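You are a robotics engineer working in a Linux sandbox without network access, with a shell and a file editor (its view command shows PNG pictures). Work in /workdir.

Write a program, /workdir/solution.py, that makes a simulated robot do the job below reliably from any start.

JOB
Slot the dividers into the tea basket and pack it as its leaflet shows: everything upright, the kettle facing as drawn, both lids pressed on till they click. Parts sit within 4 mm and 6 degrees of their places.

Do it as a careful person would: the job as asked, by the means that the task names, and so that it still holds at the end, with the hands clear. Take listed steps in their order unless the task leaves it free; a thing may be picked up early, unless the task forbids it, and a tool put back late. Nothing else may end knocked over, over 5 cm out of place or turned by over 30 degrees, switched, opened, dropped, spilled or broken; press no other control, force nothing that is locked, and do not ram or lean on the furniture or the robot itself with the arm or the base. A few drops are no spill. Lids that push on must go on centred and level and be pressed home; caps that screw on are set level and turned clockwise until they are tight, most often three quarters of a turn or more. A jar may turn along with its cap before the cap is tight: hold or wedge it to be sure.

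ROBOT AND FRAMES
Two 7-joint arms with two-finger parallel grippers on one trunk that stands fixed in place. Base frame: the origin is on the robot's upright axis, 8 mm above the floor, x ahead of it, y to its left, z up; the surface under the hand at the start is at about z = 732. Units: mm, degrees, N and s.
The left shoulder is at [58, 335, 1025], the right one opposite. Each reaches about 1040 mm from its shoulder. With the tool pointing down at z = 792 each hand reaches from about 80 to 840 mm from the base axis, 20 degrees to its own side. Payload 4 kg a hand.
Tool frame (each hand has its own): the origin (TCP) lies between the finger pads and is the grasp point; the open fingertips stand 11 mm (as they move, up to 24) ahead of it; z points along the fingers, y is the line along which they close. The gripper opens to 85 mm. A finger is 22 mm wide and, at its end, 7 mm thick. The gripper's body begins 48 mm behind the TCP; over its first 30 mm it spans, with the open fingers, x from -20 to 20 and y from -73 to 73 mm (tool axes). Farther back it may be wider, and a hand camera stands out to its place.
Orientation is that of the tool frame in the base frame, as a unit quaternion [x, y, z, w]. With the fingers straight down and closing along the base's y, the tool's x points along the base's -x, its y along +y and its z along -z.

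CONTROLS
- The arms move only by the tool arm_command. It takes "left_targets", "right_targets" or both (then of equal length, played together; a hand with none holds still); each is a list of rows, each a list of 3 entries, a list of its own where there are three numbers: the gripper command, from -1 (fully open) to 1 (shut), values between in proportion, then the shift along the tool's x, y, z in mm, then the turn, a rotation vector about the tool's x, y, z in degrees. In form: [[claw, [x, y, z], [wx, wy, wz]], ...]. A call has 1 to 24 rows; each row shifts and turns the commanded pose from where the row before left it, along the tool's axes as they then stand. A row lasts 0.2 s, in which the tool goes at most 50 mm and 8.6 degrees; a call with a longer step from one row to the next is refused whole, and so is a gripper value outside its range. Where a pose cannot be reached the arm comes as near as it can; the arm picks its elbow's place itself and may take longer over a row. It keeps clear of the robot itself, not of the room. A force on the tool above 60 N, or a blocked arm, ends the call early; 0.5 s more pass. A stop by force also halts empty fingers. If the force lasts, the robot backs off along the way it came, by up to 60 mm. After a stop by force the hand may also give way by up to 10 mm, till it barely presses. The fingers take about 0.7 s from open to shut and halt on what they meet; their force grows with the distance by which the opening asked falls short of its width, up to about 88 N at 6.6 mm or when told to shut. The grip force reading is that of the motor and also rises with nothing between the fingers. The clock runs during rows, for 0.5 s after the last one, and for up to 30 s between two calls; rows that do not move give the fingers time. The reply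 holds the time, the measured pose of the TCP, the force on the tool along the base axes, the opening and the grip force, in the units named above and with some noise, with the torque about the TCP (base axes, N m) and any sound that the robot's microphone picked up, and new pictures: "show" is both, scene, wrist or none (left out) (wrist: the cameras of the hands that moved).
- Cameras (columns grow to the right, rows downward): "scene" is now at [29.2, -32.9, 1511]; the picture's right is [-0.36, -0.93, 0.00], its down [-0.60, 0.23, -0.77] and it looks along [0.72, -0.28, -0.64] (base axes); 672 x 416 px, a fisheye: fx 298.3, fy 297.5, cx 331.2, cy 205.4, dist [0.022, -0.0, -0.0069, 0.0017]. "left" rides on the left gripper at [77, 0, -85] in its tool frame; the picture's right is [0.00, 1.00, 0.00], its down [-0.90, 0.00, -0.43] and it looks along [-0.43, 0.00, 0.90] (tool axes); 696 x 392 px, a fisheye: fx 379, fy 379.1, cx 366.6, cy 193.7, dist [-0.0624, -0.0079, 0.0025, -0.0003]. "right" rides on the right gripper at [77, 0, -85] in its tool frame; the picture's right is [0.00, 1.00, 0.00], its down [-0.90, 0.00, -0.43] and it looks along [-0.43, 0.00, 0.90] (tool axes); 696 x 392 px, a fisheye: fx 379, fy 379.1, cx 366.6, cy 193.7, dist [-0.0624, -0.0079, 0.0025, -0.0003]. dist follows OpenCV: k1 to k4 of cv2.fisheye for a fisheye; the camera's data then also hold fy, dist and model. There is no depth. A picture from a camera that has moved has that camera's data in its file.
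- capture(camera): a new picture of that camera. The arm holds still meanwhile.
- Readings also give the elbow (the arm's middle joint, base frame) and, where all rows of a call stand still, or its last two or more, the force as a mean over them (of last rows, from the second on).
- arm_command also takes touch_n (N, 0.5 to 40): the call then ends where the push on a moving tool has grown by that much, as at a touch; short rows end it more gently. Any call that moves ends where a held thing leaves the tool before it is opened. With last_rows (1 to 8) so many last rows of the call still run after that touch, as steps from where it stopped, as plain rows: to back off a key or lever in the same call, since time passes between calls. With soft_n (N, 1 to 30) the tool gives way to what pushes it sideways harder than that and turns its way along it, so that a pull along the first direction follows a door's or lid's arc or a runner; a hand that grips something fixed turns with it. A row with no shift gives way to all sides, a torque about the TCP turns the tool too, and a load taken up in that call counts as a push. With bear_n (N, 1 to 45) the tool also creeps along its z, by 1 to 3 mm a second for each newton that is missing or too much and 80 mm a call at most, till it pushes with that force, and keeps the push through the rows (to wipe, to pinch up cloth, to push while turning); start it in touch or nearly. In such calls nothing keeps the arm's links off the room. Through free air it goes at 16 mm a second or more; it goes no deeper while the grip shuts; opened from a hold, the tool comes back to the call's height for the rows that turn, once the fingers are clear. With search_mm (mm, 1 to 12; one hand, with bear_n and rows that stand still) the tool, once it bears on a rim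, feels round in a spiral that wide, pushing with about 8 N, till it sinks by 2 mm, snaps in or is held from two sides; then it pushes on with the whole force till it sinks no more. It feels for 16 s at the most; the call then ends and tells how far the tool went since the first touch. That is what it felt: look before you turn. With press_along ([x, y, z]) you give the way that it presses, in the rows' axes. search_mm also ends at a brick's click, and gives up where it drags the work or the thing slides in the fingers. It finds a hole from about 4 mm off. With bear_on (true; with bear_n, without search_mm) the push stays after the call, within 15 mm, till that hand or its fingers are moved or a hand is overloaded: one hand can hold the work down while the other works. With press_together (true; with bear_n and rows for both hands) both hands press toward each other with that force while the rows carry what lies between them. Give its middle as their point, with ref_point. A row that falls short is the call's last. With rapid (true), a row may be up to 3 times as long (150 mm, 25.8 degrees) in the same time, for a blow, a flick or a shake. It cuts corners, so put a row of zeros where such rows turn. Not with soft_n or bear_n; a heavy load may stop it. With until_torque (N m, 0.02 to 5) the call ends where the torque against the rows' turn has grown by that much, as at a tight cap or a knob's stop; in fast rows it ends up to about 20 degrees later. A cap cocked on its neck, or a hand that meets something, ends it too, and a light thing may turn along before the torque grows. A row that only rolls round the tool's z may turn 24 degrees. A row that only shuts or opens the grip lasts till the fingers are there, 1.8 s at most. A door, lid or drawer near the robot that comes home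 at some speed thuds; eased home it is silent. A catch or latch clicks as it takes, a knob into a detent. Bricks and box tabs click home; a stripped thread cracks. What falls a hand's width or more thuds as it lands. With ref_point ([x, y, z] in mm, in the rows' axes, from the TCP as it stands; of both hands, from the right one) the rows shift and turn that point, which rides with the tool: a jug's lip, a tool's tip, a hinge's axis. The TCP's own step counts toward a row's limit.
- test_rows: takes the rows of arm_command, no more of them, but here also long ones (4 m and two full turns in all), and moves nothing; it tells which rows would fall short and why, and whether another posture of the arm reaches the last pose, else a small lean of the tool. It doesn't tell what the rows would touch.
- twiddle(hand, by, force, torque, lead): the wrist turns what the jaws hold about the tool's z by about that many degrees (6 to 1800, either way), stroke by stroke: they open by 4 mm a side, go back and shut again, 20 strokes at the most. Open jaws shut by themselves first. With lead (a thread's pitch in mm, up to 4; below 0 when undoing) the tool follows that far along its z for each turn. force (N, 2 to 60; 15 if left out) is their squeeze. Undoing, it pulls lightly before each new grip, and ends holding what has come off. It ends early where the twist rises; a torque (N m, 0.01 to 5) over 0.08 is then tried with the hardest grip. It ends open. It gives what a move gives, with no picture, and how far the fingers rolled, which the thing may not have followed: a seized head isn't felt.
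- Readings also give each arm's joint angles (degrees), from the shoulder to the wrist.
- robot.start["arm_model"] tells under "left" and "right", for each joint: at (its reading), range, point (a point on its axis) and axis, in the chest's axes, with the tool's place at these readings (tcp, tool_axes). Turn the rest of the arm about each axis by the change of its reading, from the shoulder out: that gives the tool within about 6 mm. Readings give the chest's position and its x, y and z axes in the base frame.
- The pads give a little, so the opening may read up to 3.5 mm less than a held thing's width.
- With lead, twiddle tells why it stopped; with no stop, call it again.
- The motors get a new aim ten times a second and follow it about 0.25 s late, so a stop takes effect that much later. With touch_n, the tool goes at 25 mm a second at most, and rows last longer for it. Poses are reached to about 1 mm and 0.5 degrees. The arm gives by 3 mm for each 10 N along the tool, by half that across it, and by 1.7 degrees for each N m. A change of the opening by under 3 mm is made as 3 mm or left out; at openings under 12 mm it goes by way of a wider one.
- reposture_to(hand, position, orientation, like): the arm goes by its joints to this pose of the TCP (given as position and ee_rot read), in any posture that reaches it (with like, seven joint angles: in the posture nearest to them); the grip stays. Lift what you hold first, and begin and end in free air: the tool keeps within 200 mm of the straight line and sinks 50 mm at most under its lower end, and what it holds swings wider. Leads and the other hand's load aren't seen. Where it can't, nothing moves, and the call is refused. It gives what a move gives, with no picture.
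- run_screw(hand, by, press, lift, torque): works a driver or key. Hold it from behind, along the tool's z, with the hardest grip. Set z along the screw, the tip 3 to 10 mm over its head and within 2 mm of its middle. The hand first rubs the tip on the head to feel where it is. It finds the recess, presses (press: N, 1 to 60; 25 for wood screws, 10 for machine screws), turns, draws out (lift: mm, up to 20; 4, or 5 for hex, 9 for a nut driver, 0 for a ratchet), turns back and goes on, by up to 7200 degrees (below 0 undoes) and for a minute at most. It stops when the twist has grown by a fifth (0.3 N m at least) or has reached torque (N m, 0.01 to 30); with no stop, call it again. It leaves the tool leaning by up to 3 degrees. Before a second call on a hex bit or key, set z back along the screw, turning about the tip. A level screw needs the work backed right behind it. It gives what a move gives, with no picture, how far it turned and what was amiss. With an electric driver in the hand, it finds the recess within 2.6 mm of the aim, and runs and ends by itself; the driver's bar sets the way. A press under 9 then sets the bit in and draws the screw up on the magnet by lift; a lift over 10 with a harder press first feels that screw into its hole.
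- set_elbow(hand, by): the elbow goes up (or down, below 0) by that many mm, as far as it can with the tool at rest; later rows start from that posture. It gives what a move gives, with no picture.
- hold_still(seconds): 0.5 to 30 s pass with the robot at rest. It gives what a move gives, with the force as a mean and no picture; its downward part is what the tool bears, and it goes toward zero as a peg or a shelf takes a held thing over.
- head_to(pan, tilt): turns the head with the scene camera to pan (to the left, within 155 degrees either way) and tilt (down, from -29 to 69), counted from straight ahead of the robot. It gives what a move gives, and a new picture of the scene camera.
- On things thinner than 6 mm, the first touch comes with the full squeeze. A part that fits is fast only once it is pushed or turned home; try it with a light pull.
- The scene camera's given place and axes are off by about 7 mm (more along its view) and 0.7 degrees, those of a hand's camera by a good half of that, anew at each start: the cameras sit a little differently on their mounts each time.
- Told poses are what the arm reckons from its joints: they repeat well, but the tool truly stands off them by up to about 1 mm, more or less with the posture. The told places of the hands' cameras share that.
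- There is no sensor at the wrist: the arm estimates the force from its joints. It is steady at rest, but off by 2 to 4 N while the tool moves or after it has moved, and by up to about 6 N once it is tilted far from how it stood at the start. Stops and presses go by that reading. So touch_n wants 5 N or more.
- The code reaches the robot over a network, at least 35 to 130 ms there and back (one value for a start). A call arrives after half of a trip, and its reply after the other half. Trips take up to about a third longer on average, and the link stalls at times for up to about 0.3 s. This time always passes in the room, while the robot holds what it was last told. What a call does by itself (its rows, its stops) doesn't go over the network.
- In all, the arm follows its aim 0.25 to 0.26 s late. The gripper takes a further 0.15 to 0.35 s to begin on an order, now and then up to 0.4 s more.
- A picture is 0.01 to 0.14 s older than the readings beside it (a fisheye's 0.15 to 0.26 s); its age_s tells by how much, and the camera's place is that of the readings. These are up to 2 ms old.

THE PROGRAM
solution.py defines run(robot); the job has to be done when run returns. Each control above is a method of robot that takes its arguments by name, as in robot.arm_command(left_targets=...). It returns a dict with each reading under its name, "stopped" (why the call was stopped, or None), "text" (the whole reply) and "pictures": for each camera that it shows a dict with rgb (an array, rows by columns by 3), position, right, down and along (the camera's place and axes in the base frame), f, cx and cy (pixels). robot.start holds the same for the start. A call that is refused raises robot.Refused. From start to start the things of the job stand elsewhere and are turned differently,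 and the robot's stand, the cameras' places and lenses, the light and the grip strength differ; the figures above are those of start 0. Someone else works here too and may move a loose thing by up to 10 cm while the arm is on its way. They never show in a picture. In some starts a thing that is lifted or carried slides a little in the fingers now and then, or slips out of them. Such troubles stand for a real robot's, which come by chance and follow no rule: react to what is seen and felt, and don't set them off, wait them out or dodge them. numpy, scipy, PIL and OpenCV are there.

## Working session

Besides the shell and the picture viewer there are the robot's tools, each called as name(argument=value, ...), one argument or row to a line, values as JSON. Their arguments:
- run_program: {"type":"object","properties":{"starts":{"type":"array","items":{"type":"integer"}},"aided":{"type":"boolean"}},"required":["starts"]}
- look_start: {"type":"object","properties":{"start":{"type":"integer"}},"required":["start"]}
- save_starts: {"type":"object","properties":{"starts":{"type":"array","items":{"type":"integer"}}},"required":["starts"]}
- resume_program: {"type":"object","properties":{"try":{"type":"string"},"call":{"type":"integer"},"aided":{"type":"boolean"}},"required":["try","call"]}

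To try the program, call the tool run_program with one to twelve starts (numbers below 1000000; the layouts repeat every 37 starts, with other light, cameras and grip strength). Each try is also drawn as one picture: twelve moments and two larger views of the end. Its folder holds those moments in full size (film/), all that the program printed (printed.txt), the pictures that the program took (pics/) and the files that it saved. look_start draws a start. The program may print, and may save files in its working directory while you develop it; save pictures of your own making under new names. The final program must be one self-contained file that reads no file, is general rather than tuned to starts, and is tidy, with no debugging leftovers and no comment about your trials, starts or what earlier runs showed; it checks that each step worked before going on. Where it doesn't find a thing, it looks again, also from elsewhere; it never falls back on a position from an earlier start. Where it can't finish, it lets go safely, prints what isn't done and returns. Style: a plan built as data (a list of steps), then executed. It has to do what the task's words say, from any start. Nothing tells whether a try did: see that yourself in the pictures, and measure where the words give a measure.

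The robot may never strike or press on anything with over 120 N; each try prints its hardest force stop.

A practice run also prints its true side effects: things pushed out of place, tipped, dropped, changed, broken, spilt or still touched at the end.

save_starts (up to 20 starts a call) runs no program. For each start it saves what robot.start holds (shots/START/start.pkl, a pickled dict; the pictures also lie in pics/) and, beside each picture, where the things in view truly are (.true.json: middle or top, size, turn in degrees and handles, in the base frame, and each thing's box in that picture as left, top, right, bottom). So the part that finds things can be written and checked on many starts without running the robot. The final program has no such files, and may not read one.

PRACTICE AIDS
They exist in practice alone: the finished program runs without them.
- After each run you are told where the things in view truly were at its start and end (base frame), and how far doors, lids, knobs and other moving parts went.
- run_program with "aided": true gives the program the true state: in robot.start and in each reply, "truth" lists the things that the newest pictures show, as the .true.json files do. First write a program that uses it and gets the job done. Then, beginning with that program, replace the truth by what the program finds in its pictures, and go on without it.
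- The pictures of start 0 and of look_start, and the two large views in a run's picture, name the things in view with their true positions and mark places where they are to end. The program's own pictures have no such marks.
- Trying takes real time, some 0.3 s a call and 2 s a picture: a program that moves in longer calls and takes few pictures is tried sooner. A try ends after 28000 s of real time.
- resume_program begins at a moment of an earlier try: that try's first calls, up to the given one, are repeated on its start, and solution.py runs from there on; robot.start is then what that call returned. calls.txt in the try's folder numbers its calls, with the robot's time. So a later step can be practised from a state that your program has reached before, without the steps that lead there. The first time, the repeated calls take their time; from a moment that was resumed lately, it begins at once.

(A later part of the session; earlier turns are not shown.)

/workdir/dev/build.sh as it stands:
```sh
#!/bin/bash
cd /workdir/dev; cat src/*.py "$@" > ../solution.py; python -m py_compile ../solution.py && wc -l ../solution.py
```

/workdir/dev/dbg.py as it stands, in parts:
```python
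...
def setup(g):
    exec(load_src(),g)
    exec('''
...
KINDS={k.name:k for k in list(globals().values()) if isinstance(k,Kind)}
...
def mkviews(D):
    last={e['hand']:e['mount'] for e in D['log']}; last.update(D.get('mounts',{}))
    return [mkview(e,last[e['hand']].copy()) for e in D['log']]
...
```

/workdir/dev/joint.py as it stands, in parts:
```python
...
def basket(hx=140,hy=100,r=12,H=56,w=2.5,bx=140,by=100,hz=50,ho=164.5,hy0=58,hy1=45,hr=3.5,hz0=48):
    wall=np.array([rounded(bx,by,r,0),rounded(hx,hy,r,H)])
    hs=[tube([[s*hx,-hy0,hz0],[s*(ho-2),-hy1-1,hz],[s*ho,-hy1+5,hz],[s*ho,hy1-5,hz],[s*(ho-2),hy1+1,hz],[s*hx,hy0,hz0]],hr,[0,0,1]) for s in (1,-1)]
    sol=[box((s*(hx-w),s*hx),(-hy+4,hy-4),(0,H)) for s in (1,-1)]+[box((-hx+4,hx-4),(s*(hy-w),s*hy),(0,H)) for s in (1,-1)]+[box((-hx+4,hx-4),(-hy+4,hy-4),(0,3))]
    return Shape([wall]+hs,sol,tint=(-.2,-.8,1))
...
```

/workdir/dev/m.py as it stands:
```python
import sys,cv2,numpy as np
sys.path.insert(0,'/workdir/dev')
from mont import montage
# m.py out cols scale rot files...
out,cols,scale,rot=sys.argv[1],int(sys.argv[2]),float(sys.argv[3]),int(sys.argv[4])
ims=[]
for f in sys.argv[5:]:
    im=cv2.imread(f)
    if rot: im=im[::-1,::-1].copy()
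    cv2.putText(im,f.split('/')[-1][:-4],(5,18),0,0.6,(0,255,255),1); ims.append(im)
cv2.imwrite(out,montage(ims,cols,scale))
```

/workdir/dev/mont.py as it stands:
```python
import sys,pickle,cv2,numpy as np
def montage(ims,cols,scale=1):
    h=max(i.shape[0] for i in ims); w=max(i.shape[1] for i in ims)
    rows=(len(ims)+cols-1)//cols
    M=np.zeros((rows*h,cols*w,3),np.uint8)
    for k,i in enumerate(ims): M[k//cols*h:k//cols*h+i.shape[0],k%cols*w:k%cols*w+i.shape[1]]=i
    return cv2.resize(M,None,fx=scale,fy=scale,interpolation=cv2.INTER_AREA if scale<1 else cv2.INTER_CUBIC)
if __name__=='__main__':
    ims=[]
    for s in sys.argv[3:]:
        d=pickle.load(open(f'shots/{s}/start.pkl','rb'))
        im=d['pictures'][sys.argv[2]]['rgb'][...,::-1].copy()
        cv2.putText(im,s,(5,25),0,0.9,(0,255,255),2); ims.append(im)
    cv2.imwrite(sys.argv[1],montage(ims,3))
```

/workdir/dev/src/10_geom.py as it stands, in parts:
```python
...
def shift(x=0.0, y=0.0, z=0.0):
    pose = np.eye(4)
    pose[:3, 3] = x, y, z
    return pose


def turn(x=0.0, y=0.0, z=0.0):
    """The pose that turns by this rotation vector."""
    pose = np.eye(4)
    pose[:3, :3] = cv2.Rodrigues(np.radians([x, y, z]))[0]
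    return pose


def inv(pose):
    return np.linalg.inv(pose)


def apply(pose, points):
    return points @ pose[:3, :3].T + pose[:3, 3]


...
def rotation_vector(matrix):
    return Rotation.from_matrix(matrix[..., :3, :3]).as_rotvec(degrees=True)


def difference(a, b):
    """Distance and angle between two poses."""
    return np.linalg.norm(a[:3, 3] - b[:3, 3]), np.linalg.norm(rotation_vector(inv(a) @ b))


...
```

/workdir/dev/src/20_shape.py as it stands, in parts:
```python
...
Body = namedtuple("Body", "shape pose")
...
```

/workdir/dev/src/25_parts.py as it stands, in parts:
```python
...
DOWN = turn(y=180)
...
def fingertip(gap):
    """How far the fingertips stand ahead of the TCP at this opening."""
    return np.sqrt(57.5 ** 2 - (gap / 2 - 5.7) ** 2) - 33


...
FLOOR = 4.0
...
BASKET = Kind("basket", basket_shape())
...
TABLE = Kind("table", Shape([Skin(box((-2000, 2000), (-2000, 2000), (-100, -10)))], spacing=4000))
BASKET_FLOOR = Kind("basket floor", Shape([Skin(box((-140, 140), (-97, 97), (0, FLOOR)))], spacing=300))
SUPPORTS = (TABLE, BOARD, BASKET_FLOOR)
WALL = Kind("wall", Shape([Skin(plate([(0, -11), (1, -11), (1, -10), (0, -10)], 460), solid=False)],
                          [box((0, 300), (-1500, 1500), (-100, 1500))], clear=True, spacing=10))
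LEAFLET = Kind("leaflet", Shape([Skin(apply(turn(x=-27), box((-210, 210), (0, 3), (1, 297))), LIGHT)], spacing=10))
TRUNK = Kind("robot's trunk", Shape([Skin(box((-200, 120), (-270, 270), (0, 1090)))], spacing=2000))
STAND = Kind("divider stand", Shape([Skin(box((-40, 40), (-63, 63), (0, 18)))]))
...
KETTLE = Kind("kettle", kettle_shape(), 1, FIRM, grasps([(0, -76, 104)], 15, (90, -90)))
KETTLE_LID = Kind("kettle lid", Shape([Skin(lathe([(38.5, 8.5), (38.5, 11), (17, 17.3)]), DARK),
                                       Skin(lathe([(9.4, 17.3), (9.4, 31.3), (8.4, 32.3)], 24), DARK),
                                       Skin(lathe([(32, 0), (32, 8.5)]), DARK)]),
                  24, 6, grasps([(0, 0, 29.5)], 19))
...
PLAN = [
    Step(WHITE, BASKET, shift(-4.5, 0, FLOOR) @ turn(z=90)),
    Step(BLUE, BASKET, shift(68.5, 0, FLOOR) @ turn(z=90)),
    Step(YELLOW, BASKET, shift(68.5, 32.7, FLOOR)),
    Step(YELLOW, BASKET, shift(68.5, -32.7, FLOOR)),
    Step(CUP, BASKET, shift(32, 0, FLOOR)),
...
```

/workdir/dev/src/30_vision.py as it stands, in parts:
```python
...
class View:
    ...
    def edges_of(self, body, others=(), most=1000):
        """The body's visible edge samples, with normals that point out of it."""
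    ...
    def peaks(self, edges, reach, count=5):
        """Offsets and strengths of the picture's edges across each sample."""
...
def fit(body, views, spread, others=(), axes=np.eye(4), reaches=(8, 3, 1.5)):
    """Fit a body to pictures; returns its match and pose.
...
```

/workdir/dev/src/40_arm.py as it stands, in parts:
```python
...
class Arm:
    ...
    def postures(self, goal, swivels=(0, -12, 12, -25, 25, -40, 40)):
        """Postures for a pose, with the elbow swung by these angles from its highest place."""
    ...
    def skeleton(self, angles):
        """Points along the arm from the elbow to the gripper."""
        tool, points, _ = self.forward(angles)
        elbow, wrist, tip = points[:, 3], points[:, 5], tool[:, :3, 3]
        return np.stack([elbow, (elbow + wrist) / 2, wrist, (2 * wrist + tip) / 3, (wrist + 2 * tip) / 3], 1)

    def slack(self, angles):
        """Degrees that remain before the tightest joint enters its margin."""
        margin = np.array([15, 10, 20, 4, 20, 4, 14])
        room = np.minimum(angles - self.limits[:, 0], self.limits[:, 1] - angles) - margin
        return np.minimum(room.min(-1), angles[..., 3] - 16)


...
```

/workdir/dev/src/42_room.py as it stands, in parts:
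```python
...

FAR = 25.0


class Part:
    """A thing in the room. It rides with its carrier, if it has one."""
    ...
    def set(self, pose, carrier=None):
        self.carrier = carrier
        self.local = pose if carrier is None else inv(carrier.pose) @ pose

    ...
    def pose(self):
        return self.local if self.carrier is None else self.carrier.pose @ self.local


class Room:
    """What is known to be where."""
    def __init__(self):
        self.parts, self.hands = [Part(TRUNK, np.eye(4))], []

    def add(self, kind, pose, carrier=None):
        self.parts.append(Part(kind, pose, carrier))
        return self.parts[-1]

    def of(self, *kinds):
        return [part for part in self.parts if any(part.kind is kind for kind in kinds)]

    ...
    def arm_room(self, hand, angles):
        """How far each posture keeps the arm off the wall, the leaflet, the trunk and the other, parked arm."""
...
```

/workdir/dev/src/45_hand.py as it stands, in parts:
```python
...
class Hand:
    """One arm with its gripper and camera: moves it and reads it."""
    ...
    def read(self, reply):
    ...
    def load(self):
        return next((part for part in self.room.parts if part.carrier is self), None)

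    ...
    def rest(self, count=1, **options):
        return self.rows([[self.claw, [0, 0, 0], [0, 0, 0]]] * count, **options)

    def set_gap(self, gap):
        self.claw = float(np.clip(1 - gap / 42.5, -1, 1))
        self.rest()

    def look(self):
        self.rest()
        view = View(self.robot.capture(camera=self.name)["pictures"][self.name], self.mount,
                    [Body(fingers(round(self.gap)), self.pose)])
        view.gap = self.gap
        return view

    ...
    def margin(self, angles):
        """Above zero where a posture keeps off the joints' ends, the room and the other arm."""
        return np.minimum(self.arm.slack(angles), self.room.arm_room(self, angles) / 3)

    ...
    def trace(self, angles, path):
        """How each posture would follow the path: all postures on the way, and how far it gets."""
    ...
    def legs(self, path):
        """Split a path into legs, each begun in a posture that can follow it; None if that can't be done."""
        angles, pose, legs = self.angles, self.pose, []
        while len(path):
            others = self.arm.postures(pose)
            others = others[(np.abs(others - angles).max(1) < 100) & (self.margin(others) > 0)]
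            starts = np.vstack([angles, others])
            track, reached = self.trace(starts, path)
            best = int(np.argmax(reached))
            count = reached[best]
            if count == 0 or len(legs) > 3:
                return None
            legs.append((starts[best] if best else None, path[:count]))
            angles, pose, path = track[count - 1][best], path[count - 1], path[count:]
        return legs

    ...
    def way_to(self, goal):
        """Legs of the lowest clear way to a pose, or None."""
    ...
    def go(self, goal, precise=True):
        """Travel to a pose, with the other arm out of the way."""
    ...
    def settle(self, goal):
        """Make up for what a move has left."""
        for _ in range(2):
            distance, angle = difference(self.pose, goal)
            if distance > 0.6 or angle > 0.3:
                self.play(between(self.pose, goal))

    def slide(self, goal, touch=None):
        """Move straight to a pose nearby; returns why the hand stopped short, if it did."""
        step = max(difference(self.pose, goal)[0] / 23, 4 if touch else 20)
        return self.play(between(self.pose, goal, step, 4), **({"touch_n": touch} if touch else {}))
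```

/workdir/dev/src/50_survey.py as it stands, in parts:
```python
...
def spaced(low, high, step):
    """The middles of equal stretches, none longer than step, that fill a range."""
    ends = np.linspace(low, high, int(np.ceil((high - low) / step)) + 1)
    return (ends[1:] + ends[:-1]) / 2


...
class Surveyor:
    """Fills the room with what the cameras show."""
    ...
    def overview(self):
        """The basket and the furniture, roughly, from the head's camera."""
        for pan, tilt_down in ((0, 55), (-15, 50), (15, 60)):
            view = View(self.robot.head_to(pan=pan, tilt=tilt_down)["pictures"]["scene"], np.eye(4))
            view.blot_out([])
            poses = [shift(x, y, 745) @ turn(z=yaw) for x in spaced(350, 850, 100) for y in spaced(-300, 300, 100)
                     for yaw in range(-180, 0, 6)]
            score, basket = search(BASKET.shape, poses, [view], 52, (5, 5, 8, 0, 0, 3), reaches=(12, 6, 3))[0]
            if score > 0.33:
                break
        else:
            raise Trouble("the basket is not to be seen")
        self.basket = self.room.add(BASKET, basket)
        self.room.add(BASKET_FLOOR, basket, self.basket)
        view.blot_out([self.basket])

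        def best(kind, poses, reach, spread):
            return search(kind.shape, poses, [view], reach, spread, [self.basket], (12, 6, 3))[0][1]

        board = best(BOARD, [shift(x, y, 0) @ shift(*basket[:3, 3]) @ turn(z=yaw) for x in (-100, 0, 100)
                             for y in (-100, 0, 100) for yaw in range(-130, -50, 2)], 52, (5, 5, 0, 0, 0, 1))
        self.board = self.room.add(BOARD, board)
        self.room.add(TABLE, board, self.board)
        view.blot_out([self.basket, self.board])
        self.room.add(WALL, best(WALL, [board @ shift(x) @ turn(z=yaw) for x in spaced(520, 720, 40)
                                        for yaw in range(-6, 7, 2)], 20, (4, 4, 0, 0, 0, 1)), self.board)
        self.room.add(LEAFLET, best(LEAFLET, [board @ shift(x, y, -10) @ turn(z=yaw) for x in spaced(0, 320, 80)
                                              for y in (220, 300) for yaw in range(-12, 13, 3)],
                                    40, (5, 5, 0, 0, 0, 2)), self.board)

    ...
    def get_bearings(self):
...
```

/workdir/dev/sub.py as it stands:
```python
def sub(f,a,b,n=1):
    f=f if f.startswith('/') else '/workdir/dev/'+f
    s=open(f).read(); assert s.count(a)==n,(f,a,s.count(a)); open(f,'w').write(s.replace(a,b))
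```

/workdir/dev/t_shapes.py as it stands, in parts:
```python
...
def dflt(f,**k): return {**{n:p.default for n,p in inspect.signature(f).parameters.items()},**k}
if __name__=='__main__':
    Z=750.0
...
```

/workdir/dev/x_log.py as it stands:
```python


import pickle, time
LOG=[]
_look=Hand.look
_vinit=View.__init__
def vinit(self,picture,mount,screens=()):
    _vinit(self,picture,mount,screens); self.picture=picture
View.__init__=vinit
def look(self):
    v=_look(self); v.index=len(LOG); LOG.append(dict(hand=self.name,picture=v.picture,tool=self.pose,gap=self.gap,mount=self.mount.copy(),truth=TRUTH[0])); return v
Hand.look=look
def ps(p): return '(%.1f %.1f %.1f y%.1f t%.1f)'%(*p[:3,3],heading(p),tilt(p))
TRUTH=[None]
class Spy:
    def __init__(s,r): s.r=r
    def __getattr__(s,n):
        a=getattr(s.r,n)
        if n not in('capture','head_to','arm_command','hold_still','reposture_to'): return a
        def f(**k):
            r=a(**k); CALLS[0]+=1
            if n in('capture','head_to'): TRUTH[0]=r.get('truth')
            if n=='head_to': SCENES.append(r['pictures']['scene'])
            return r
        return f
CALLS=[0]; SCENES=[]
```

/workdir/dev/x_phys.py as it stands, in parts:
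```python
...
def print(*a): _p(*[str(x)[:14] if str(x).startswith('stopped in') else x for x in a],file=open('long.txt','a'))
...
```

resume_program(
  try="011_start1",
  call=282,
)

```text
start 1: the program ran to its end; ended at 386 s after 16 calls; force stops 0; side effects: tea sugar lid is still touched; picture: runs/012_start1/film.png
truly, at the start (base frame, mm): purple tea basket middle [547.0, 26.0, 778.0], turned -77.0 degrees; short yellow divider middle [414.0, 434.0, 778.0], turned 13.0 degrees; notched blue divider middle [422.0, 401.0, 778.0], turned 13.0 degrees; short yellow divider middle [430.0, 368.0, 778.0], turned 13.0 degrees; plain white divider middle [438.0, 335.0, 778.0], turned 13.0 degrees; small travel kettle middle [514.0, 268.0, 811.0], turned -77.0 degrees; small tea glass middle [690.0, -170.0, 792.0], turned 5.0 degrees; small fluted cup middle [611.0, -231.0, 783.0], turned 12.0 degrees; small tea glass middle [701.0, -292.0, 792.0], turned 103.0 degrees; small fluted cup middle [613.0, -342.0, 783.0], turned 44.0 degrees; square sugar tub middle [441.0, -209.0, 780.0], turned -67.0 degrees; blue tissue pack middle [381.0, -8.0, 790.0], turned -12.0 degrees; black kettle lid middle [364.0, 213.0, 766.0], turned 103.0 degrees; pink tub lid middle [472.0, -326.0, 757.0], turned 13.0 degrees; divider stand middle [426.0, 384.0, 759.0], turned -77.0 degrees; wooden packing board middle [510.0, 32.0, 745.0], turned -77.0 degrees
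truly, at the end (base frame, mm): purple tea basket middle [548.0, 26.0, 778.0], turned -76.0 degrees; short yellow divider middle [596.0, -33.0, 776.0], turned 104.0 degrees; notched blue divider middle [564.0, -41.0, 776.0], turned 14.0 degrees; short yellow divider middle [533.0, -49.0, 776.0], turned -76.0 degrees; plain white divider middle [547.0, 30.0, 776.0], turned 14.0 degrees; small travel kettle middle [514.0, 268.0, 811.0], turned -77.0 degrees; small tea glass middle [690.0, -170.0, 792.0], turned 5.0 degrees; small fluted cup middle [573.0, -75.0, 787.0], turned 29.0 degrees; small tea glass middle [701.0, -292.0, 792.0], turned 103.0 degrees; small fluted cup middle [556.0, -6.0, 787.0], turned 44.0 degrees; square sugar tub middle [494.0, -19.0, 784.0], turned -76.0 degrees; blue tissue pack middle [381.0, -8.0, 790.0], turned -12.0 degrees; black kettle lid middle [364.0, 213.0, 766.0], turned 103.0 degrees; pink tub lid middle [494.0, -18.0, 814.0], turned 14.0 degrees; wooden packing board middle [510.0, 32.0, 745.0], turned -77.0 degrees; divider stand middle [426.0, 385.0, 759.0], turned -76.0 degrees
0 [-0.5 -0.3  0. ] [-0.   0.1  0. ] [ 0. -1.  0.]  
1 [-0.4 -0.1 -0.1] [-0.   0.1  0. ] [ 0. -1.  2.]  
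2 [-0.1  0.1 -0.1] [-0.   0.1  0. ] [-0. -1.  4.]  
3 [ 0.   0.  -0.2] [ 0.  0. -0.] [-1. -1.  5.]  
4 [ 0.   0.1 -0.2] [ 0.   0.  -0.1] [-0. -2.  7.]  
5 [-0.1  0.1 -0.2] [ 0.  0. -0.] [-0. -1.  8.]  
6 [ 0.   0.3 -0.2] [-0.1 -0.  -0.1] [-1. -2. 11.]  
7 [ 0.1  0.2 -0.3] [ 0.  0. -0.] [-1. -2. 12.]  
8 [ 0.2  0.2 -0.3] [ 0.  0. -0.] [-2. -2. 14.]  
9 [ 0.3  0.3 -0.3] [ 0.  0. -0.] [-2. -2. 16.]  
10 [ 0.4  0.4 -0.3] [ 0.  0. -0.] [-2. -3. 17.]  
11 [ 0.8  0.7 -0.4] [ 0.  -0.1 -0. ] [-3. -3. 19.]  
12 [ 1.1  0.9 -0.4] [ 0.  0. -0.] [-3. -3. 21.]  
13 [ 1.2  1.2 -0.5] [ 0.   0.  -0.1] [-2. -4. 22.]  
14 [ 1.3  1.3 -0.6] [ 0.1 -0.1  0. ] [-2. -3. 23.]  
15 [ 1.5  1.4 -0.7] [ 0.3 -0.2  0. ] [-3. -3. 25.]  
['time_s: 386.3', 'chest position: [-0.3, -0.1, 1024.6]', 'chest axes: [[1.0, 0.0, 0.0005], [0.0, 1.0, 0.0], [-0.0005, 0.0, 1.0]]', 'head pan, tilt: [0.1, 55.0]']
```

```bash
cd /workdir/dev; cat > x_e1.py <<'EOF'
def run(robot):
    room=Room(); H=[Hand(robot,n,room) for n in ('left','right')]; h=H[1]; h.claw=1-46/42.5; h.rest()
    p0=h.pose.copy(); f0=h.force
    keys=set(robot.start)
    for i in range(16):
        e=inv(h.pose)@p0
        r=robot.arm_command(right_targets=[[h.claw,[0.8*e[0,3],0.8*e[1,3],4 if i<3 else 2.0],(0.5*rotation_vector(e)).tolist()]]); h.read(r)
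        extra={k:r[k] for k in r if k not in keys}
        print(i,np.round(h.pose[:3,3]-p0[:3,3],1),np.round(rotation_vector(h.pose@inv(p0)),1),np.round(h.force-f0),r['right_finger_force'],extra or '', r['stopped'] or '')
        if (h.force-f0)[2]>52 or r['stopped']: break
    print([l for l in r['text'].split('\n') if not l.startswith(('left','right','chest'))])
    h.look()
EOF
./build.sh x_e1.py
```

```text
1167 ../solution.py
```

resume_program(
  try="011_start1",
  call=282,
)

```text
start 1: the program ran to its end; ended at 388 s after 18 calls; force stops 0; side effects: tea sugar lid is still touched; picture: runs/013_start1/film.png
truly, at the start (base frame, mm): purple tea basket middle [547.0, 26.0, 778.0], turned -77.0 degrees; short yellow divider middle [414.0, 434.0, 778.0], turned 13.0 degrees; notched blue divider middle [422.0, 401.0, 778.0], turned 13.0 degrees; short yellow divider middle [430.0, 368.0, 778.0], turned 13.0 degrees; plain white divider middle [438.0, 335.0, 778.0], turned 13.0 degrees; small travel kettle middle [514.0, 268.0, 811.0], turned -77.0 degrees; small tea glass middle [690.0, -170.0, 792.0], turned 5.0 degrees; small fluted cup middle [611.0, -231.0, 783.0], turned 12.0 degrees; small tea glass middle [701.0, -292.0, 792.0], turned 103.0 degrees; small fluted cup middle [613.0, -342.0, 783.0], turned 44.0 degrees; square sugar tub middle [441.0, -209.0, 780.0], turned -67.0 degrees; blue tissue pack middle [381.0, -8.0, 790.0], turned -12.0 degrees; black kettle lid middle [364.0, 213.0, 766.0], turned 103.0 degrees; pink tub lid middle [472.0, -326.0, 757.0], turned 13.0 degrees; divider stand middle [426.0, 384.0, 759.0], turned -77.0 degrees; wooden packing board middle [510.0, 32.0, 745.0], turned -77.0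 degrees
truly, at the end (base frame, mm): purple tea basket middle [548.0, 25.0, 778.0], turned -76.0 degrees; short yellow divider middle [596.0, -33.0, 776.0], turned 104.0 degrees; notched blue divider middle [564.0, -41.0, 776.0], turned 14.0 degrees; short yellow divider middle [533.0, -49.0, 776.0], turned -76.0 degrees; plain white divider middle [547.0, 30.0, 776.0], turned 14.0 degrees; small travel kettle middle [514.0, 268.0, 811.0], turned -77.0 degrees; small tea glass middle [690.0, -170.0, 792.0], turned 5.0 degrees; small fluted cup middle [573.0, -76.0, 787.0], turned 29.0 degrees; small tea glass middle [701.0, -292.0, 792.0], turned 103.0 degrees; small fluted cup middle [556.0, -6.0, 787.0], turned 44.0 degrees; square sugar tub middle [493.0, -19.0, 784.0], turned -76.0 degrees; blue tissue pack middle [381.0, -8.0, 790.0], turned -12.0 degrees; black kettle lid middle [364.0, 213.0, 766.0], turned 103.0 degrees; pink tub lid middle [493.0, -19.0, 813.0], turned 14.0 degrees; wooden packing board middle [510.0, 32.0, 745.0], turned -77.0 degrees; divider stand middle [426.0, 385.0, 759.0], turned -76.0 degrees
0 [-0.1 -0.2 -0.1] [ 0.  0. -0.] [ 0. -0.  6.] 72.2  
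1 [ 0.6  0.7 -0.1] [ 0.  0. -0.] [-2. -2. 12.] 72.2  
2 [ 1.   1.  -0.2] [ 0.  -0.2 -0. ] [-2. -2. 19.] 72.1  
3 [ 1.   1.  -0.3] [ 0.3 -0.4 -0.1] [-1. -2. 22.] 72.2  
4 [ 1.   1.  -0.3] [ 0.  -0.1 -0.1] [-0. -2. 24.] 72.2  
5 [ 0.9  0.9 -0.4] [ 0.2 -0.3 -0.1] [ 0. -1. 26.] 72.6  
6 [ 0.8  0.8 -0.5] [ 0.4 -0.4  0. ] [-0.  0. 29.] 71.4  
7 [ 0.9  0.5 -1.5] [ 0.1 -0.1  0. ] [ 1.  0. 31.] 71.7 {'heard': 'snap'} 
8 [ 0.8  0.3 -1.5] [ 0.1 -0.2 -0. ] [ 2.  1. 33.] 71.7  
9 [ 0.7  0.3 -1.5] [ 0.1 -0.2 -0. ] [ 2.  1. 36.] 72.1  
10 [ 0.7  0.4 -1.6] [ 0.  -0.1 -0.1] [ 1. -0. 40.] 72.2  
11 [ 0.7  0.4 -1.6] [ 0.  -0.1 -0.1] [ 0. -1. 43.] 71.7  
12 [ 0.6  0.4 -1.6] [ 0.  -0.2  0.1] [ 2. -0. 46.] 72.3  
13 [ 0.6  0.4 -1.6] [ 0.  -0.2  0.2] [ 1. -1. 50.] 72.6  
14 [ 0.6  0.4 -1.6] [ 0.1 -0.1  0.3] [ 1. -0. 52.] 72.0  
['time_s: 386.6', 'head pan, tilt: [0.1, 55.0]']
```

```bash
cd /workdir/dev
cat > x_e1.py <<'EOF'
import pickle
def run(robot):
    room=Room(); H=[Hand(robot,n,room) for n in ('left','right')]; h=H[0]
    D=pickle.load(open('/workdir/runs/011_start4/log.pkl','rb')); K={k.name:k for k in globals().values() if isinstance(k,Kind)}
    for n,p in D['parts']:
        if n in('basket','board','wall','leaflet','kettle','kettle lid','table'): room.add(K[n],p)
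    for e in D['log']: {x.name:x for x in H}[e['hand']].mount=e['mount']
    k=room.of(KETTLE)[0]; lid=room.of(KETTLE_LID)[0]
    g=shift(39.3,0,111)@turn(y=-16.5)@turn(z=-90)@DOWN@shift(z=10-fingertip(3))
    def tru(tag,name='kettle'):
        v=h.look(); t=[t for t in TRUTH[0] if t['name'].endswith(name)]; print(tag,h.gap,np.round(h.force,1),[(x['centre'],x['yaw'],x['tilt'],x['foot_top_z']) for x in t]); return v
    for x in H: x.robot=Spy(robot)
    h.set_gap(30); h.go(k.pose@g@shift(z=-60)); tru('hover')
    print(h.slide(k.pose@g,touch=8)); h.settle(k.pose@g); h.set_gap(-5); tru('grip')
    k.set(k.pose,h); p=k.pose; h.slide(shift(z=60)@h.pose); tru('lift')
    goal=room.of(BASKET)[0].pose; goal=shift(-5,-3)@goal@PLAN[-2].place
    h.go(shift(z=110)@goal@g); tru('over'); print(h.slide(shift(z=-1)@goal@g,touch=8)); tru('down')
    k.set(k.pose); h.set_gap(15); h.slide(h.pose@shift(z=-60)); h.set_gap(85); tru('after'); print(goal[:3,3])
    g=KETTLE_LID.top_grasps[0].pose; lid.set(shift(*lid.pose[:3,3])@turn(z=200)); h.set_gap(40)
    h.go(lid.pose@g@shift(z=-60)); tru('lid','lid'); h.slide(lid.pose@g,touch=8); h.set_gap(0); lid.set(lid.pose,h); h.slide(shift(z=60)@h.pose)
    h.set_gap(0); t=shift(*k.pose[:3,3])@shift(z=112)@turn(z=200)@g
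    h.go(shift(z=40)@t); tru('lid over','lid'); print(h.slide(shift(z=-3)@t,touch=6),h.pose[:3,3]-t[:3,3]); p0=h.pose.copy(); f0=h.force
    for i in range(18):
        e=inv(h.pose)@p0
        r=robot.arm_command(left_targets=[[h.claw,[0.8*e[0,3],0.8*e[1,3],2.5],(0.5*rotation_vector(e)).tolist()]]); h.read(r)
        print(i,np.round(h.pose[:3,3]-p0[:3,3],1),np.round(h.force-f0),r.get('heard',''), r['stopped'] or '')
        if (h.force-f0)[2]>50 or r['stopped'] or r.get('heard'): break
    h.slide(shift(z=2)@p0); h.set_gap(40); h.slide(h.pose@shift(z=-60)); tru('end','lid'); tru('end')
    pickle.dump(dict(log=LOG),open('log.pkl','wb'))
EOF
./build.sh x_log.py x_e1.py
cat > t4.py <<'EOF'
from dbg import *
setup(globals())
s=pickle.load(open('/workdir/shots/35/start.pkl','rb'))
class R: start=s
room=Room(); H=[Hand(R,n,room) for n in('left','right')]; h=H[1]
for post,path in h.way_to(h.home):
    print(post); tr,_=h.trace(h.angles[None] if post is None else post[None],path)
    for a in tr: print(a[0],h.arm.skeleton(a)[0][[0,2]].round().tolist())
EOF
python t4.py; python m.py ../v/a.png 2 1 0 $(ls ../runs/011_start35/film/* | sed -n '1p;12p')
```

```text
1210 ../solution.py
None
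[-43.29  41.86 -81.67  86.56  41.47  87.08 141.86] [[254.0, -527.0, 1342.0], [498.0, -329.0, 1330.0]]
[-49.17  38.13 -86.1   91.24  38.16  86.66 141.52] [[218.0, -530.0, 1360.0], [461.0, -330.0, 1345.0]]
[-56.13  34.57 -91.63  95.26  34.66  86.62 141.83] [[180.0, -531.0, 1375.0], [424.0, -332.0, 1360.0]]
[-64.51  31.5  -98.75  98.64  31.15  87.18 142.57] [[141.0, -529.0, 1387.0], [387.0, -334.0, 1375.0]]
[ -74.14   29.62 -107.89  101.4    28.06   88.68  143.05] [[102.0, -529.0, 1394.0], [350.0, -335.0, 1390.0]]
```

resume_program(
  try="011_start4",
  call=391,
  aided=true,
)

```text
start 4: the program ran to its end; ended at 622 s after 63 calls; force stops 0; side effects: none; picture: runs/014_start4/film.png
truly, at the start (base frame, mm): purple tea basket middle [587.0, 8.0, 784.0], turned -74.0 degrees; short yellow divider middle [432.0, 408.0, 783.0], turned 16.0 degrees; notched blue divider middle [442.0, 376.0, 783.0], turned 16.0 degrees; short yellow divider middle [452.0, 343.0, 783.0], turned 16.0 degrees; plain white divider middle [461.0, 311.0, 783.0], turned 16.0 degrees; small travel kettle middle [541.0, 248.0, 816.0], turned -74.0 degrees; small tea glass middle [727.0, -201.0, 798.0], turned 106.0 degrees; small fluted cup middle [655.0, -245.0, 788.0], turned 147.0 degrees; small tea glass middle [744.0, -326.0, 798.0], turned 74.0 degrees; small fluted cup middle [661.0, -330.0, 788.0], turned 106.0 degrees; square sugar tub middle [546.0, -270.0, 785.0], turned -161.0 degrees; blue tissue pack middle [471.0, -116.0, 795.0], turned 30.0 degrees; black kettle lid middle [392.0, 112.0, 771.0], turned -167.0 degrees; pink tub lid middle [578.0, -370.0, 762.0], turned 90.0 degrees; wooden packing board middle [549.0, 12.0, 750.0], turned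 -74.0 degrees; divider stand middle [447.0, 360.0, 764.0], turned -74.0 degrees
truly, at the end (base frame, mm): purple tea basket middle [582.0, 6.0, 784.0], turned -73.0 degrees; short yellow divider middle [633.0, -51.0, 781.0], turned 107.0 degrees; notched blue divider middle [602.0, -60.0, 781.0], turned -163.0 degrees; short yellow divider middle [570.0, -70.0, 781.0], turned -73.0 degrees; plain white divider middle [581.0, 10.0, 781.0], turned 17.0 degrees; small travel kettle middle [558.0, 75.0, 820.0], turned -71.0 degrees; small tea glass middle [655.0, -6.0, 802.0], turned 100.0 degrees; small fluted cup middle [593.0, -26.0, 792.0], turned 122.0 degrees; small tea glass middle [676.0, -75.0, 802.0], turned 76.0 degrees; small fluted cup middle [613.0, -95.0, 792.0], turned 62.0 degrees; square sugar tub middle [533.0, -42.0, 789.0], turned -164.0 degrees; blue tissue pack middle [550.0, -112.0, 799.0], turned 107.0 degrees; black kettle lid middle [573.0, 80.0, 889.0], turned -169.0 degrees; pink tub lid middle [533.0, -42.0, 818.0], turned 107.0 degrees; wooden packing board middle [549.0, 12.0, 750.0], turned -74.0 degrees; divider stand middle [447.0, 360.0, 764.0], turned -73.0 degrees
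hover 30.0 [-0.1 -0.9  0.6] [([541.0, 248.0, 816.0], -74.0, 0, [755.0, 876.0])]
None
grip 6.0 [0.2 1.3 3. ] [([543.0, 246.0, 816.0], -75.0, 1, [755.0, 877.0])]
lift 5.2 [ 0.8 -1.7 -3.2] [([545.0, 242.0, 873.0], -75.0, 5, [807.0, 938.0])]
over 5.2 [-1.3 -0.7 -3.8] [([562.0, 68.0, 926.0], -74.0, 6, [861.0, 992.0])]
stopped in row 23 (left hand): the force on the tool changed by as much as was asked; the commanded pose now lies on the row's line, as far along as the tool got
down 5.2 [-0.3 -0.4 -2.3] [([561.0, 70.0, 823.0], -74.0, 4, [759.0, 887.0])]
after 84.8 [-0.4 -1.   0.1] [([562.0, 70.0, 820.0], -72.0, 0, [759.0, 880.0])]
[576.25630731  79.39448478 759.84445761]
lid 40.4 [-1.  -1.2 -0.1] [([392.0, 112.0, 771.0], -167.0, 0, [755.0, 787.0]), ([533.0, -42.0, 818.0], 107.0, 0, [812.0, 825.0])]
lid over 19.2 [-1.9 -1.1 -0.5] [([573.0, 79.0, 936.0], -169.0, 0, [920.0, 952.0]), ([533.0, -42.0, 818.0], 107.0, 0, [812.0, 825.0])]
None [0.13288435 0.25442872 0.09817853]
0 [ 0.3 -0.4 -0.2] [-0.  0.  3.]  
1 [ 0.7 -0.6 -0.4] [-1. -0.  6.]  
2 [ 0.8 -0.5 -0.4] [-0. -2.  9.]  
3 [ 0.7 -0.6 -0.5] [ 0. -1. 12.]  
4 [ 0.8 -0.7 -0.7] [ 0. -1. 15.]  
5 [ 0.6 -0.7 -0.8] [ 1. -2. 19.]  
6 [ 0.  -0.3 -0.8] [ 1. -2. 21.]  
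7 [ 0.5 -0.7 -1. ] [ 2. -3. 26.]  
8 [-0.7 -0.6 -7.5] [-1. -1. 21.] snap 
end 40.0 [-1.8 -1.6 -1.4] [([573.0, 80.0, 889.0], -169.0, 0, [873.0, 905.0]), ([533.0, -42.0, 818.0], 107.0, 0, [812.0, 825.0])]
end 40.0 [-1.9 -1.7 -1. ] [([558.0, 75.0, 820.0], -71.0, 0, [759.0, 880.0])]
```

View /workdir/v/a.png

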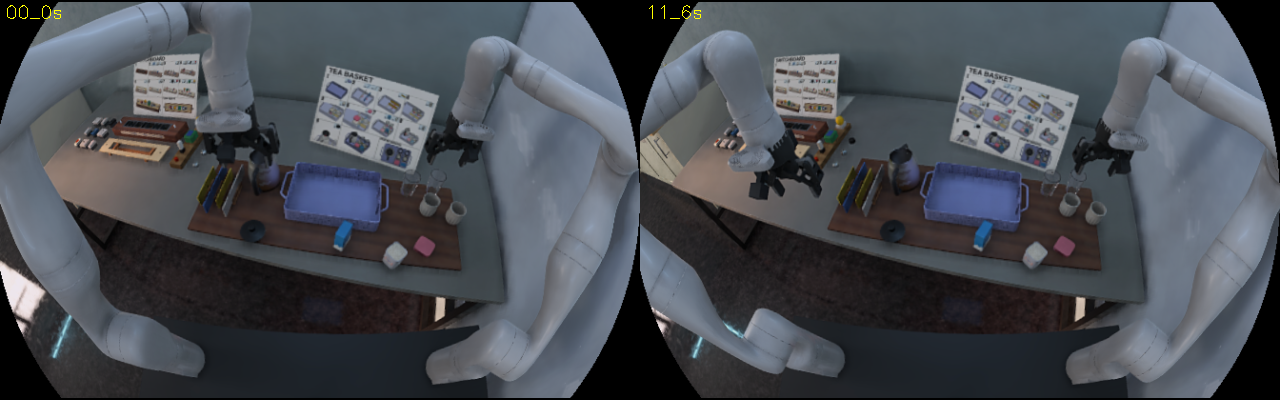

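```bash
cd /workdir/dev
cat > t5.py <<'EOF'
from dbg import *
from scipy.spatial import cKDTree
import collections
setup(globals())
def instances(runs,names):
    out=[]
    for r in runs:
        D=pickle.load(open(f'/workdir/runs/{r}/log.pkl','rb')); V=mkviews(D)
        P=[Part(KINDS[n],p) for n,p in D['parts']]
        scr=[p for p in P if p.kind.name not in("robot's trunk",'board','table','wall','basket floor')]
        for p in P:
            if p.kind.name in names:
                vs=V[:14]+[V[i] for tag,n,q,i,s in D['fits'] if tag=='hover' and n==p.kind.name and difference(q,p.pose)[0]<8]
                o=[Body(x.shape,x.pose) for x in scr if x is not p]
                vs=[v for v in vs if len(v.edges_of(p,o+v.screens).points)>30 and np.linalg.norm(v.pose[:3,3]-p.pose[:3,3])<430]
                out.append((p,vs,o,r))
    return out
if __name__=='__main__':
  names=sys.argv[1].split(',')
  I=instances(['011_start1','011_start4'],names)
  for name in names:
    G=collections.defaultdict(list); sh=KINDS[name].shape; tree=cKDTree(sh.points)
    for p,vs,o,r in I:
        if p.kind.name!=name: continue
        s,q=fit(p,vs,(2,2,2,0,0,2),o,reaches=(3,1.5)); print(name,r,len(vs),'s%.2f dz%.1f'%(s,q[2,3]-p.pose[2,3]),end='; ')
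        p.set(fit(p,vs,(2,2,0,0,0,2),o,reaches=(3,1.5))[1])
        for v in vs:
            e=v.edges_of(p,o+v.screens); idx=tree.query(apply(inv(p.pose),e.points))[1]
            off,st=v.peaks(e,3); m=st*np.exp(-0.5*(off/2.5)**2); b=m.argmax(1); ar=np.arange(len(b))
            sc=np.linalg.norm(e.gains,axis=1); eye=apply(inv(p.pose),v.pose[:3,3]); sg=eye-sh.points[idx]
            ol=(np.sum(sg*sh.left[idx],1)>0)!=(np.sum(sg*sh.right[idx],1)>0)
            for k in ar:
                i=idx[k]; ring=abs(sh.ways[i,2])<0.05
                G[sh.owners[i],'ring' if ring else 'side',round(sh.points[i,2],1) if ring else int(sh.points[i,2]//15*15),'out' if ol[k] else 'crease'].append((e.weights[k],st[k,b[k]],off[k,b[k]]/sc[k],off[k,b[k]]))
    print(); T=sum(x[0] for g in G.values() for x in g)
    for k in sorted(G):
        a=np.array(G[k]); w=a[:,0]; good=a[:,1]>0.3
        if w.sum()/T>0.015: print('  ',*k,'w%.2f s%.2f'%(w.sum()/T,a[:,1]@w/w.sum()),'off %.2fmm sd %.2fpx'%(np.median(a[good,2]),a[good,3].std()) if good.sum()>5 else '')
EOF
python t5.py "cup,glass,kettle lid,sugar tub,pink lid,tissue pack,kettle"
```

```text
cup 011_start1 8 s0.55 dz2.2; cup 011_start1 4 s0.55 dz1.7; cup 011_start4 8 s0.55 dz2.2; cup 011_start4 4 s0.56 dz1.9; 
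   0 ring 10.0 out w0.09 s0.72 off 0.07mm sd 1.03px
   0 ring 30.0 out w0.07 s0.74 off 0.22mm sd 1.01px
   0 ring 64.0 out w0.15 s0.86 off 0.21mm sd 0.68px
   0 ring 66.0 crease w0.13 s0.85 off 0.54mm sd 0.74px
   0 ring 66.0 out w0.19 s0.89 off 1.04mm sd 0.62px
   0 side 0 out w0.02 s0.72 off 0.31mm sd 1.27px
   0 side 15 out w0.03 s0.81 off 0.60mm sd 0.65px
   0 side 30 out w0.03 s0.70 off 0.26mm sd 1.09px
   0 side 45 out w0.03 s0.56 off 0.25mm sd 1.63px
   1 ring 65.5 crease w0.16 s0.70 off 0.22mm sd 1.32px
   1 ring 65.5 out w0.08 s0.91 off 0.91mm sd 0.87px
glass 011_start1 7 s0.45 dz1.6; glass 011_start1 4 s0.56 dz1.7; glass 011_start4 7 s0.53 dz1.7; glass 011_start4 4 s0.60 dz1.9; 
   0 ring 0.0 out w0.10 s0.57 off -0.11mm sd 0.99px
   0 side 0 out w0.03 s0.71 off 0.35mm sd 0.88px
   0 side 15 out w0.03 s0.70 off 0.40mm sd 0.82px
   0 side 30 out w0.04 s0.70 off 0.44mm sd 1.13px
   0 side 45 out w0.03 s0.67 off 0.58mm sd 1.33px
   0 side 60 out w0.03 s0.65 off 0.52mm sd 1.31px
   1 ring 82.0 out w0.20 s0.64 off -0.67mm sd 0.96px
   1 ring 82.8 out w0.32 s0.67 off 0.08mm sd 1.04px
   1 ring 83.6 out w0.20 s0.68 off 0.82mm sd 0.79px
kettle lid 011_start1 6 s0.29 dz0.0; kettle lid 011_start4 5 s0.33 dz0.8; 
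   0 ring 8.5 out w0.27 s0.37 off 0.96mm sd 1.41px
   0 ring 11.0 crease w0.14 s0.58 off -0.04mm sd 0.97px
   0 ring 11.0 out w0.37 s0.55 off 0.00mm sd 1.07px
   1 ring 17.3 out w0.08 s0.59 off -0.20mm sd 1.04px
   1 ring 31.3 out w0.09 s0.22 off -0.80mm sd 0.72px
   1 side 15 out w0.04 s0.24 off -0.08mm sd 1.32px
sugar tub 011_start1 6 s0.61 dz1.3; sugar tub 011_start4 7 s0.64 dz1.0; 
   0 ring 0.0 out w0.25 s0.58 off -0.58mm sd 0.86px
   0 ring 60.3 crease w0.15 s0.81 off -0.02mm sd 0.89px
   0 ring 60.3 out w0.35 s0.85 off 0.40mm sd 1.02px
   0 side 0 out w0.05 s0.63 off 0.11mm sd 0.42px
   0 side 15 out w0.06 s0.76 off 0.13mm sd 0.70px
   0 side 30 out w0.07 s0.82 off 0.10mm sd 0.62px
   0 side 45 out w0.07 s0.81 off -0.10mm sd 0.59px
pink lid 011_start1 4 s0.69 dz0.3; pink lid 011_start4 4 s0.72 dz0.4; 
   0 ring 0.0 out w0.27 s0.62 off -0.45mm sd 0.73px
   0 ring 12.5 crease w0.14 s0.85 off -0.06mm sd 0.48px
   0 ring 12.5 out w0.56 s0.89 off 0.07mm sd 0.33px
   0 side 0 out w0.04 s0.75 off -0.23mm sd 0.43px
tissue pack 011_start1 8 s0.49 dz0.2; tissue pack 011_start4 7 s0.53 dz0.0; 
   0 ring 0.0 out w0.21 s0.74 off -0.31mm sd 0.95px
   0 ring 80.0 crease w0.12 s0.66 off 0.12mm sd 0.97px
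   0 ring 80.0 out w0.31 s0.78 off 0.01mm sd 0.98px
   0 side 0 out w0.05 s0.60 off -0.06mm sd 0.86px
   0 side 15 out w0.05 s0.59 off -0.06mm sd 0.83px
   0 side 30 out w0.06 s0.69 off -0.09mm sd 0.97px
   0 side 45 out w0.05 s0.72 off -0.03mm sd 0.89px
   0 side 60 out w0.06 s0.79 off 0.11mm sd 0.87px
   0 side 75 out w0.02 s0.70 off -0.03mm sd 0.95px
kettle 011_start1 6 s0.44 dz0.1; kettle 011_start4 6 s0.44 dz1.4; 
   0 ring 0.0 out w0.05 s0.64 off 0.49mm sd 1.25px
   0 ring 30.0 out w0.03 s0.44 off 0.81mm sd 1.62px
   0 ring 55.0 out w0.02 s0.58 off -0.26mm sd 1.06px
   0 ring 103.0 out w0.08 s0.87 off -0.06mm sd 0.56px
   0 ring 120.5 crease w0.10 s0.81 off 0.20mm sd 1.28px
   0 ring 120.5 out w0.08 s0.88 off -0.49mm sd 0.95px
   0 side 0 out w0.02 s0.26 off 2.23mm sd 1.41px
   0 side 15 out w0.02 s0.24 off -0.31mm sd 1.73px
   0 side 30 out w0.02 s0.47 off -0.09mm sd 1.26px
   0 side 45 out w0.02 s0.65 off 0.08mm sd 0.98px
   0 side 60 out w0.03 s0.68 off -0.20mm sd 0.90px
   1 ring 120.5 crease w0.07 s0.81 off -0.38mm sd 1.31px
   1 ring 120.5 out w0.13 s0.72 off 0.87mm sd 1.20px
   2 side 15 out w0.04 s0.59 off -0.09mm sd 1.02px
   2 side 30 out w0.02 s0.67 off -0.46mm sd 1.05px
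   2 side 90 out w0.03 s0.69 off -0.42mm sd 1.10px
   2 side 105 out w0.07 s0.58 off -0.38mm sd 0.92px
   3 ring 120.0 crease w0.02 s0.77 off 0.40mm sd 1.29px
   3 ring 120.0 out w0.05 s0.77 off 0.18mm sd 1.22px
```

```bash
cd /workdir/dev; python - <<'EOF'
from sub import sub
sub('src/45_hand.py',"""            others = others[(np.abs(others - angles).max(1) < 100) & (self.margin(others) > 0)]
            starts = np.vstack([angles, others])
            track, reached = self.trace(starts, path)
            best = int(np.argmax(reached))
""","""            starts = np.vstack([angles, others[np.abs(others - angles).max(1) < 100]])
            margins = np.minimum(self.margin(starts), 0)
            track, reached = self.trace(starts, path)
            best = int(np.argmax(np.where(margins >= margins[0], reached + margins / 10, -np.inf)))
""")
sub('src/42_room.py',"""[Part(TRUNK, np.eye(4))], []
""","""[Part(TRUNK, np.eye(4)), Part(WALL, CLOSEST_WALL)], []
""")
sub('src/42_room.py',"FAR = 25.0\n","FAR = 25.0\nCLOSEST_WALL = shift(y=-510, z=750) @ turn(z=-90)\n")
sub('src/50_survey.py',"""        self.room.add(WALL, best(WALL, [board @ shift(x) @ turn(z=yaw) for x in spaced(520, 720, 40)
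                                        for yaw in range(-6, 7, 2)], 20, (4, 4, 0, 0, 0, 1)), self.board)
""","""        self.room.of(WALL)[0].set(best(WALL, [board @ shift(x) @ turn(z=yaw) for x in spaced(520, 720, 40)
                                              for yaw in range(-6, 7, 2)], 20, (4, 4, 0, 0, 0, 1)), self.board)
""")
EOF
cat > t4.py <<'EOF'
from dbg import *
setup(globals())
for d in sorted(glob.glob('/workdir/shots/*'),key=lambda d:int(d.split('/')[-1])):
    s=pickle.load(open(d+'/start.pkl','rb'))
    class R: start=s
    room=Room(); H=[Hand(R,n,room) for n in('left','right')]; o=[]
    for h in H:
        L=h.way_to(h.home); a=h.angles; ys=[]
        if not L: o.append('NONE'); continue
        for post,path in L:
            tr,_=h.trace(a[None] if post is None else post[None],path); a=tr[-1][0]; ys+=[h.arm.skeleton(x)[0][0,1] for x in tr]
        h.at_rest=h.arm.skeleton(a[None])[0]
        o.append('%s%d'%('*'*sum(p is not None for p,_ in L),min(ys) if h.side<0 else h.margin(a[None])[0]))
    print(d.split('/')[-1],*o,end=' | ')
EOF
python t4.py
cat > x_survey.py <<'EOF'
def run(robot):
    t=time.time(); robot=Spy(robot)
    room=Room(); H=[Hand(robot,n,room) for n in ('left','right')]
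    S=Surveyor(robot,room)
    try: views=S.get_bearings()
    except Trouble as e: print('TROUBLE',e); views=[]
    pickle.dump(dict(log=LOG,scene=SCENES,truth=robot.start.get('truth'),parts=[(p.kind.name,p.pose) for p in room.parts],mounts={h.name:h.mount for h in H}),open('log.pkl','wb'))
    print(len(views),ps(S.basket.pose),round(time.time()-t))
EOF
./build.sh x_log.py x_survey.py
```

```text
0 1 NONE | 1 12 NONE | 2 *7 *-480 | 3 *9 NONE | 4 *13 NONE | 5 *16 NONE | 6 *1 **-340 | 7 **0 **-338 | 8 *3 NONE | 9 2 NONE | 10 *5 NONE | 11 *12 *-206 | 12 *14 NONE | 13 **0 NONE | 14 *4 NONE | 15 *19 -348 | 16 **0 NONE | 17 *5 **-341 | 19 *12 *-489 | 20 *4 **-336 | 21 *12 *-195 | 22 *1 -454 | 23 *13 NONE | 24 *12 NONE | 25 *3 NONE | 26 *18 NONE | 27 *4 NONE | 28 *16 ***-351 | 29 *2 -457 | 30 **1 *-484 | 31 17 **-340 | 32 *1 NONE | 33 **13 NONE | 34 *5 NONE | 35 *15 *-485 | 36 *4 NONE | 55 **0 -455 | 1190 ../solution.py
```

```bash
cd /workdir/dev; cat > t6.py <<'EOF'
from dbg import *
setup(globals())
s=pickle.load(open('/workdir/shots/0/start.pkl','rb'))
class R: start=s
room=Room(); H=[Hand(R,n,room) for n in('left','right')]; h=H[1]
print(h.arm.limits.T)
for pose in (h.pose,h.home,shift(400,-280,1080)@DOWN,shift(330,-250,1100)@DOWN):
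    P=h.arm.postures(pose); print(pose[:3,3])
    for a in P: print('  ',a.round(),h.arm.skeleton(a[None])[0][0].round(),h.arm.slack(a).round(),room.arm_room(h,a[None]).round())
EOF
python t6.py
```

```text
[[-175. -126. -175.    2. -175. -117. -175.]
 [ 175.  126.  175.  145.  175.  117.  175.]]
[ 513.  -179.7 1029.2]
   [ 18.  24.   0.  79.  -0.  77. 162.] [ 223. -282. 1410.] -1.0 [138.]
   [  3.  26. -24.  79.  10.  78. 153.] [ 241. -326. 1404.] 8.0 [94.]
   [ 34.  25.  24.  80. -10.  78. 171.] [ 211. -237. 1406.] -10.0 [183.]
   [ -9.  31. -46.  78.  22.  80. 144.] [ 266. -369. 1390.] 17.0 [51.]
   [ 47.  28.  46.  80. -20.  80. 180.] [ 203. -189. 1394.] -19.0 [208.]
   [-16.  38. -65.  78.  34.  85. 134.] [ 299. -410. 1362.] 27.0 [10.]
   [  56.   34.   67.   81.  -31.   85. -171.] [ 203. -135. 1369.] -10.0 [183.]
[ 350. -335. 1080.]
   [-183.    3. -177.  103.    0.   80.  186.] [  41. -311. 1445.] -25.0 [107.]
   [-104.    4. -105.  101.    4.   80.  178.] [  41. -351. 1445.] -17.0 [69.]
   [ 105.   11.  121.  104.   -9.   81. -162.] [  52. -246. 1437.] -1.0 [107.]
   [ -85.   16. -101.  101.   15.   82.  162.] [  56. -438. 1432.] -1.0 [-18.]
   [  94.   16.  117.  104.  -14.   83. -155.] [  65. -208. 1428.] 6.0 [107.]
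   [ -77.   26. -106.  101.   25.   87.  148.] [  88. -508. 1405.] 13.0 [-88.]
   [  84.   24.  117.  104.  -22.   88. -143.] [  94. -153. 1405.] 18.0 [107.]
[ 400. -280. 1080.]
   [  9.   5.   0.  95.  -0.  80. 172.] [  94. -330. 1444.] -11.0 [90.]
   [-44.  11. -63.  94.  10.  81. 160.] [ 110. -391. 1438.] 1.0 [29.]
   [  65.    6.   64.   97.   -6.   80. -180.] [  90. -287. 1442.] -19.0 [133.]
   [-52.  19. -81.  94.  19.  83. 150.] [ 133. -442. 1424.] 11.0 [-22.]
   [  78.   14.   87.   97.  -14.   82. -169.] [  93. -229. 1432.] -8.0 [162.]
   [-53.  28. -92.  94.  28.  88. 139.] [ 166. -490. 1399.] 22.0 [-70.]
   [  78.   24.   99.   97.  -24.   87. -156.] [ 110. -159. 1406.] 5.0 [162.]
[ 330. -250. 1100.]
   [-165.    4. -177.  101.    0.   84.  168.] [  26. -320. 1444.] -22.0 [100.]
   [ -97.    6. -117.   99.    6.   84.  159.] [  41. -368. 1444.] 2.0 [52.]
   [130.  11. 129. 102.  -8.  85. 180.] [  17. -255. 1437.] -19.0 [165.]
   [ -74.   15. -107.   99.   14.   85.  145.] [  75. -433. 1433.] 16.0 [-13.]
   [ 116.   17.  123.  102.  -14.   87. -172.] [  19. -210. 1426.] -11.0 [166.]
   [ -63.   25. -109.   99.   24.   90.  131.] [ 128. -491. 1408.] 23.0 [-71.]
   [ 104.   24.  121.  102.  -21.   91. -161.] [  31. -154. 1406.] -0.0 [166.]
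```

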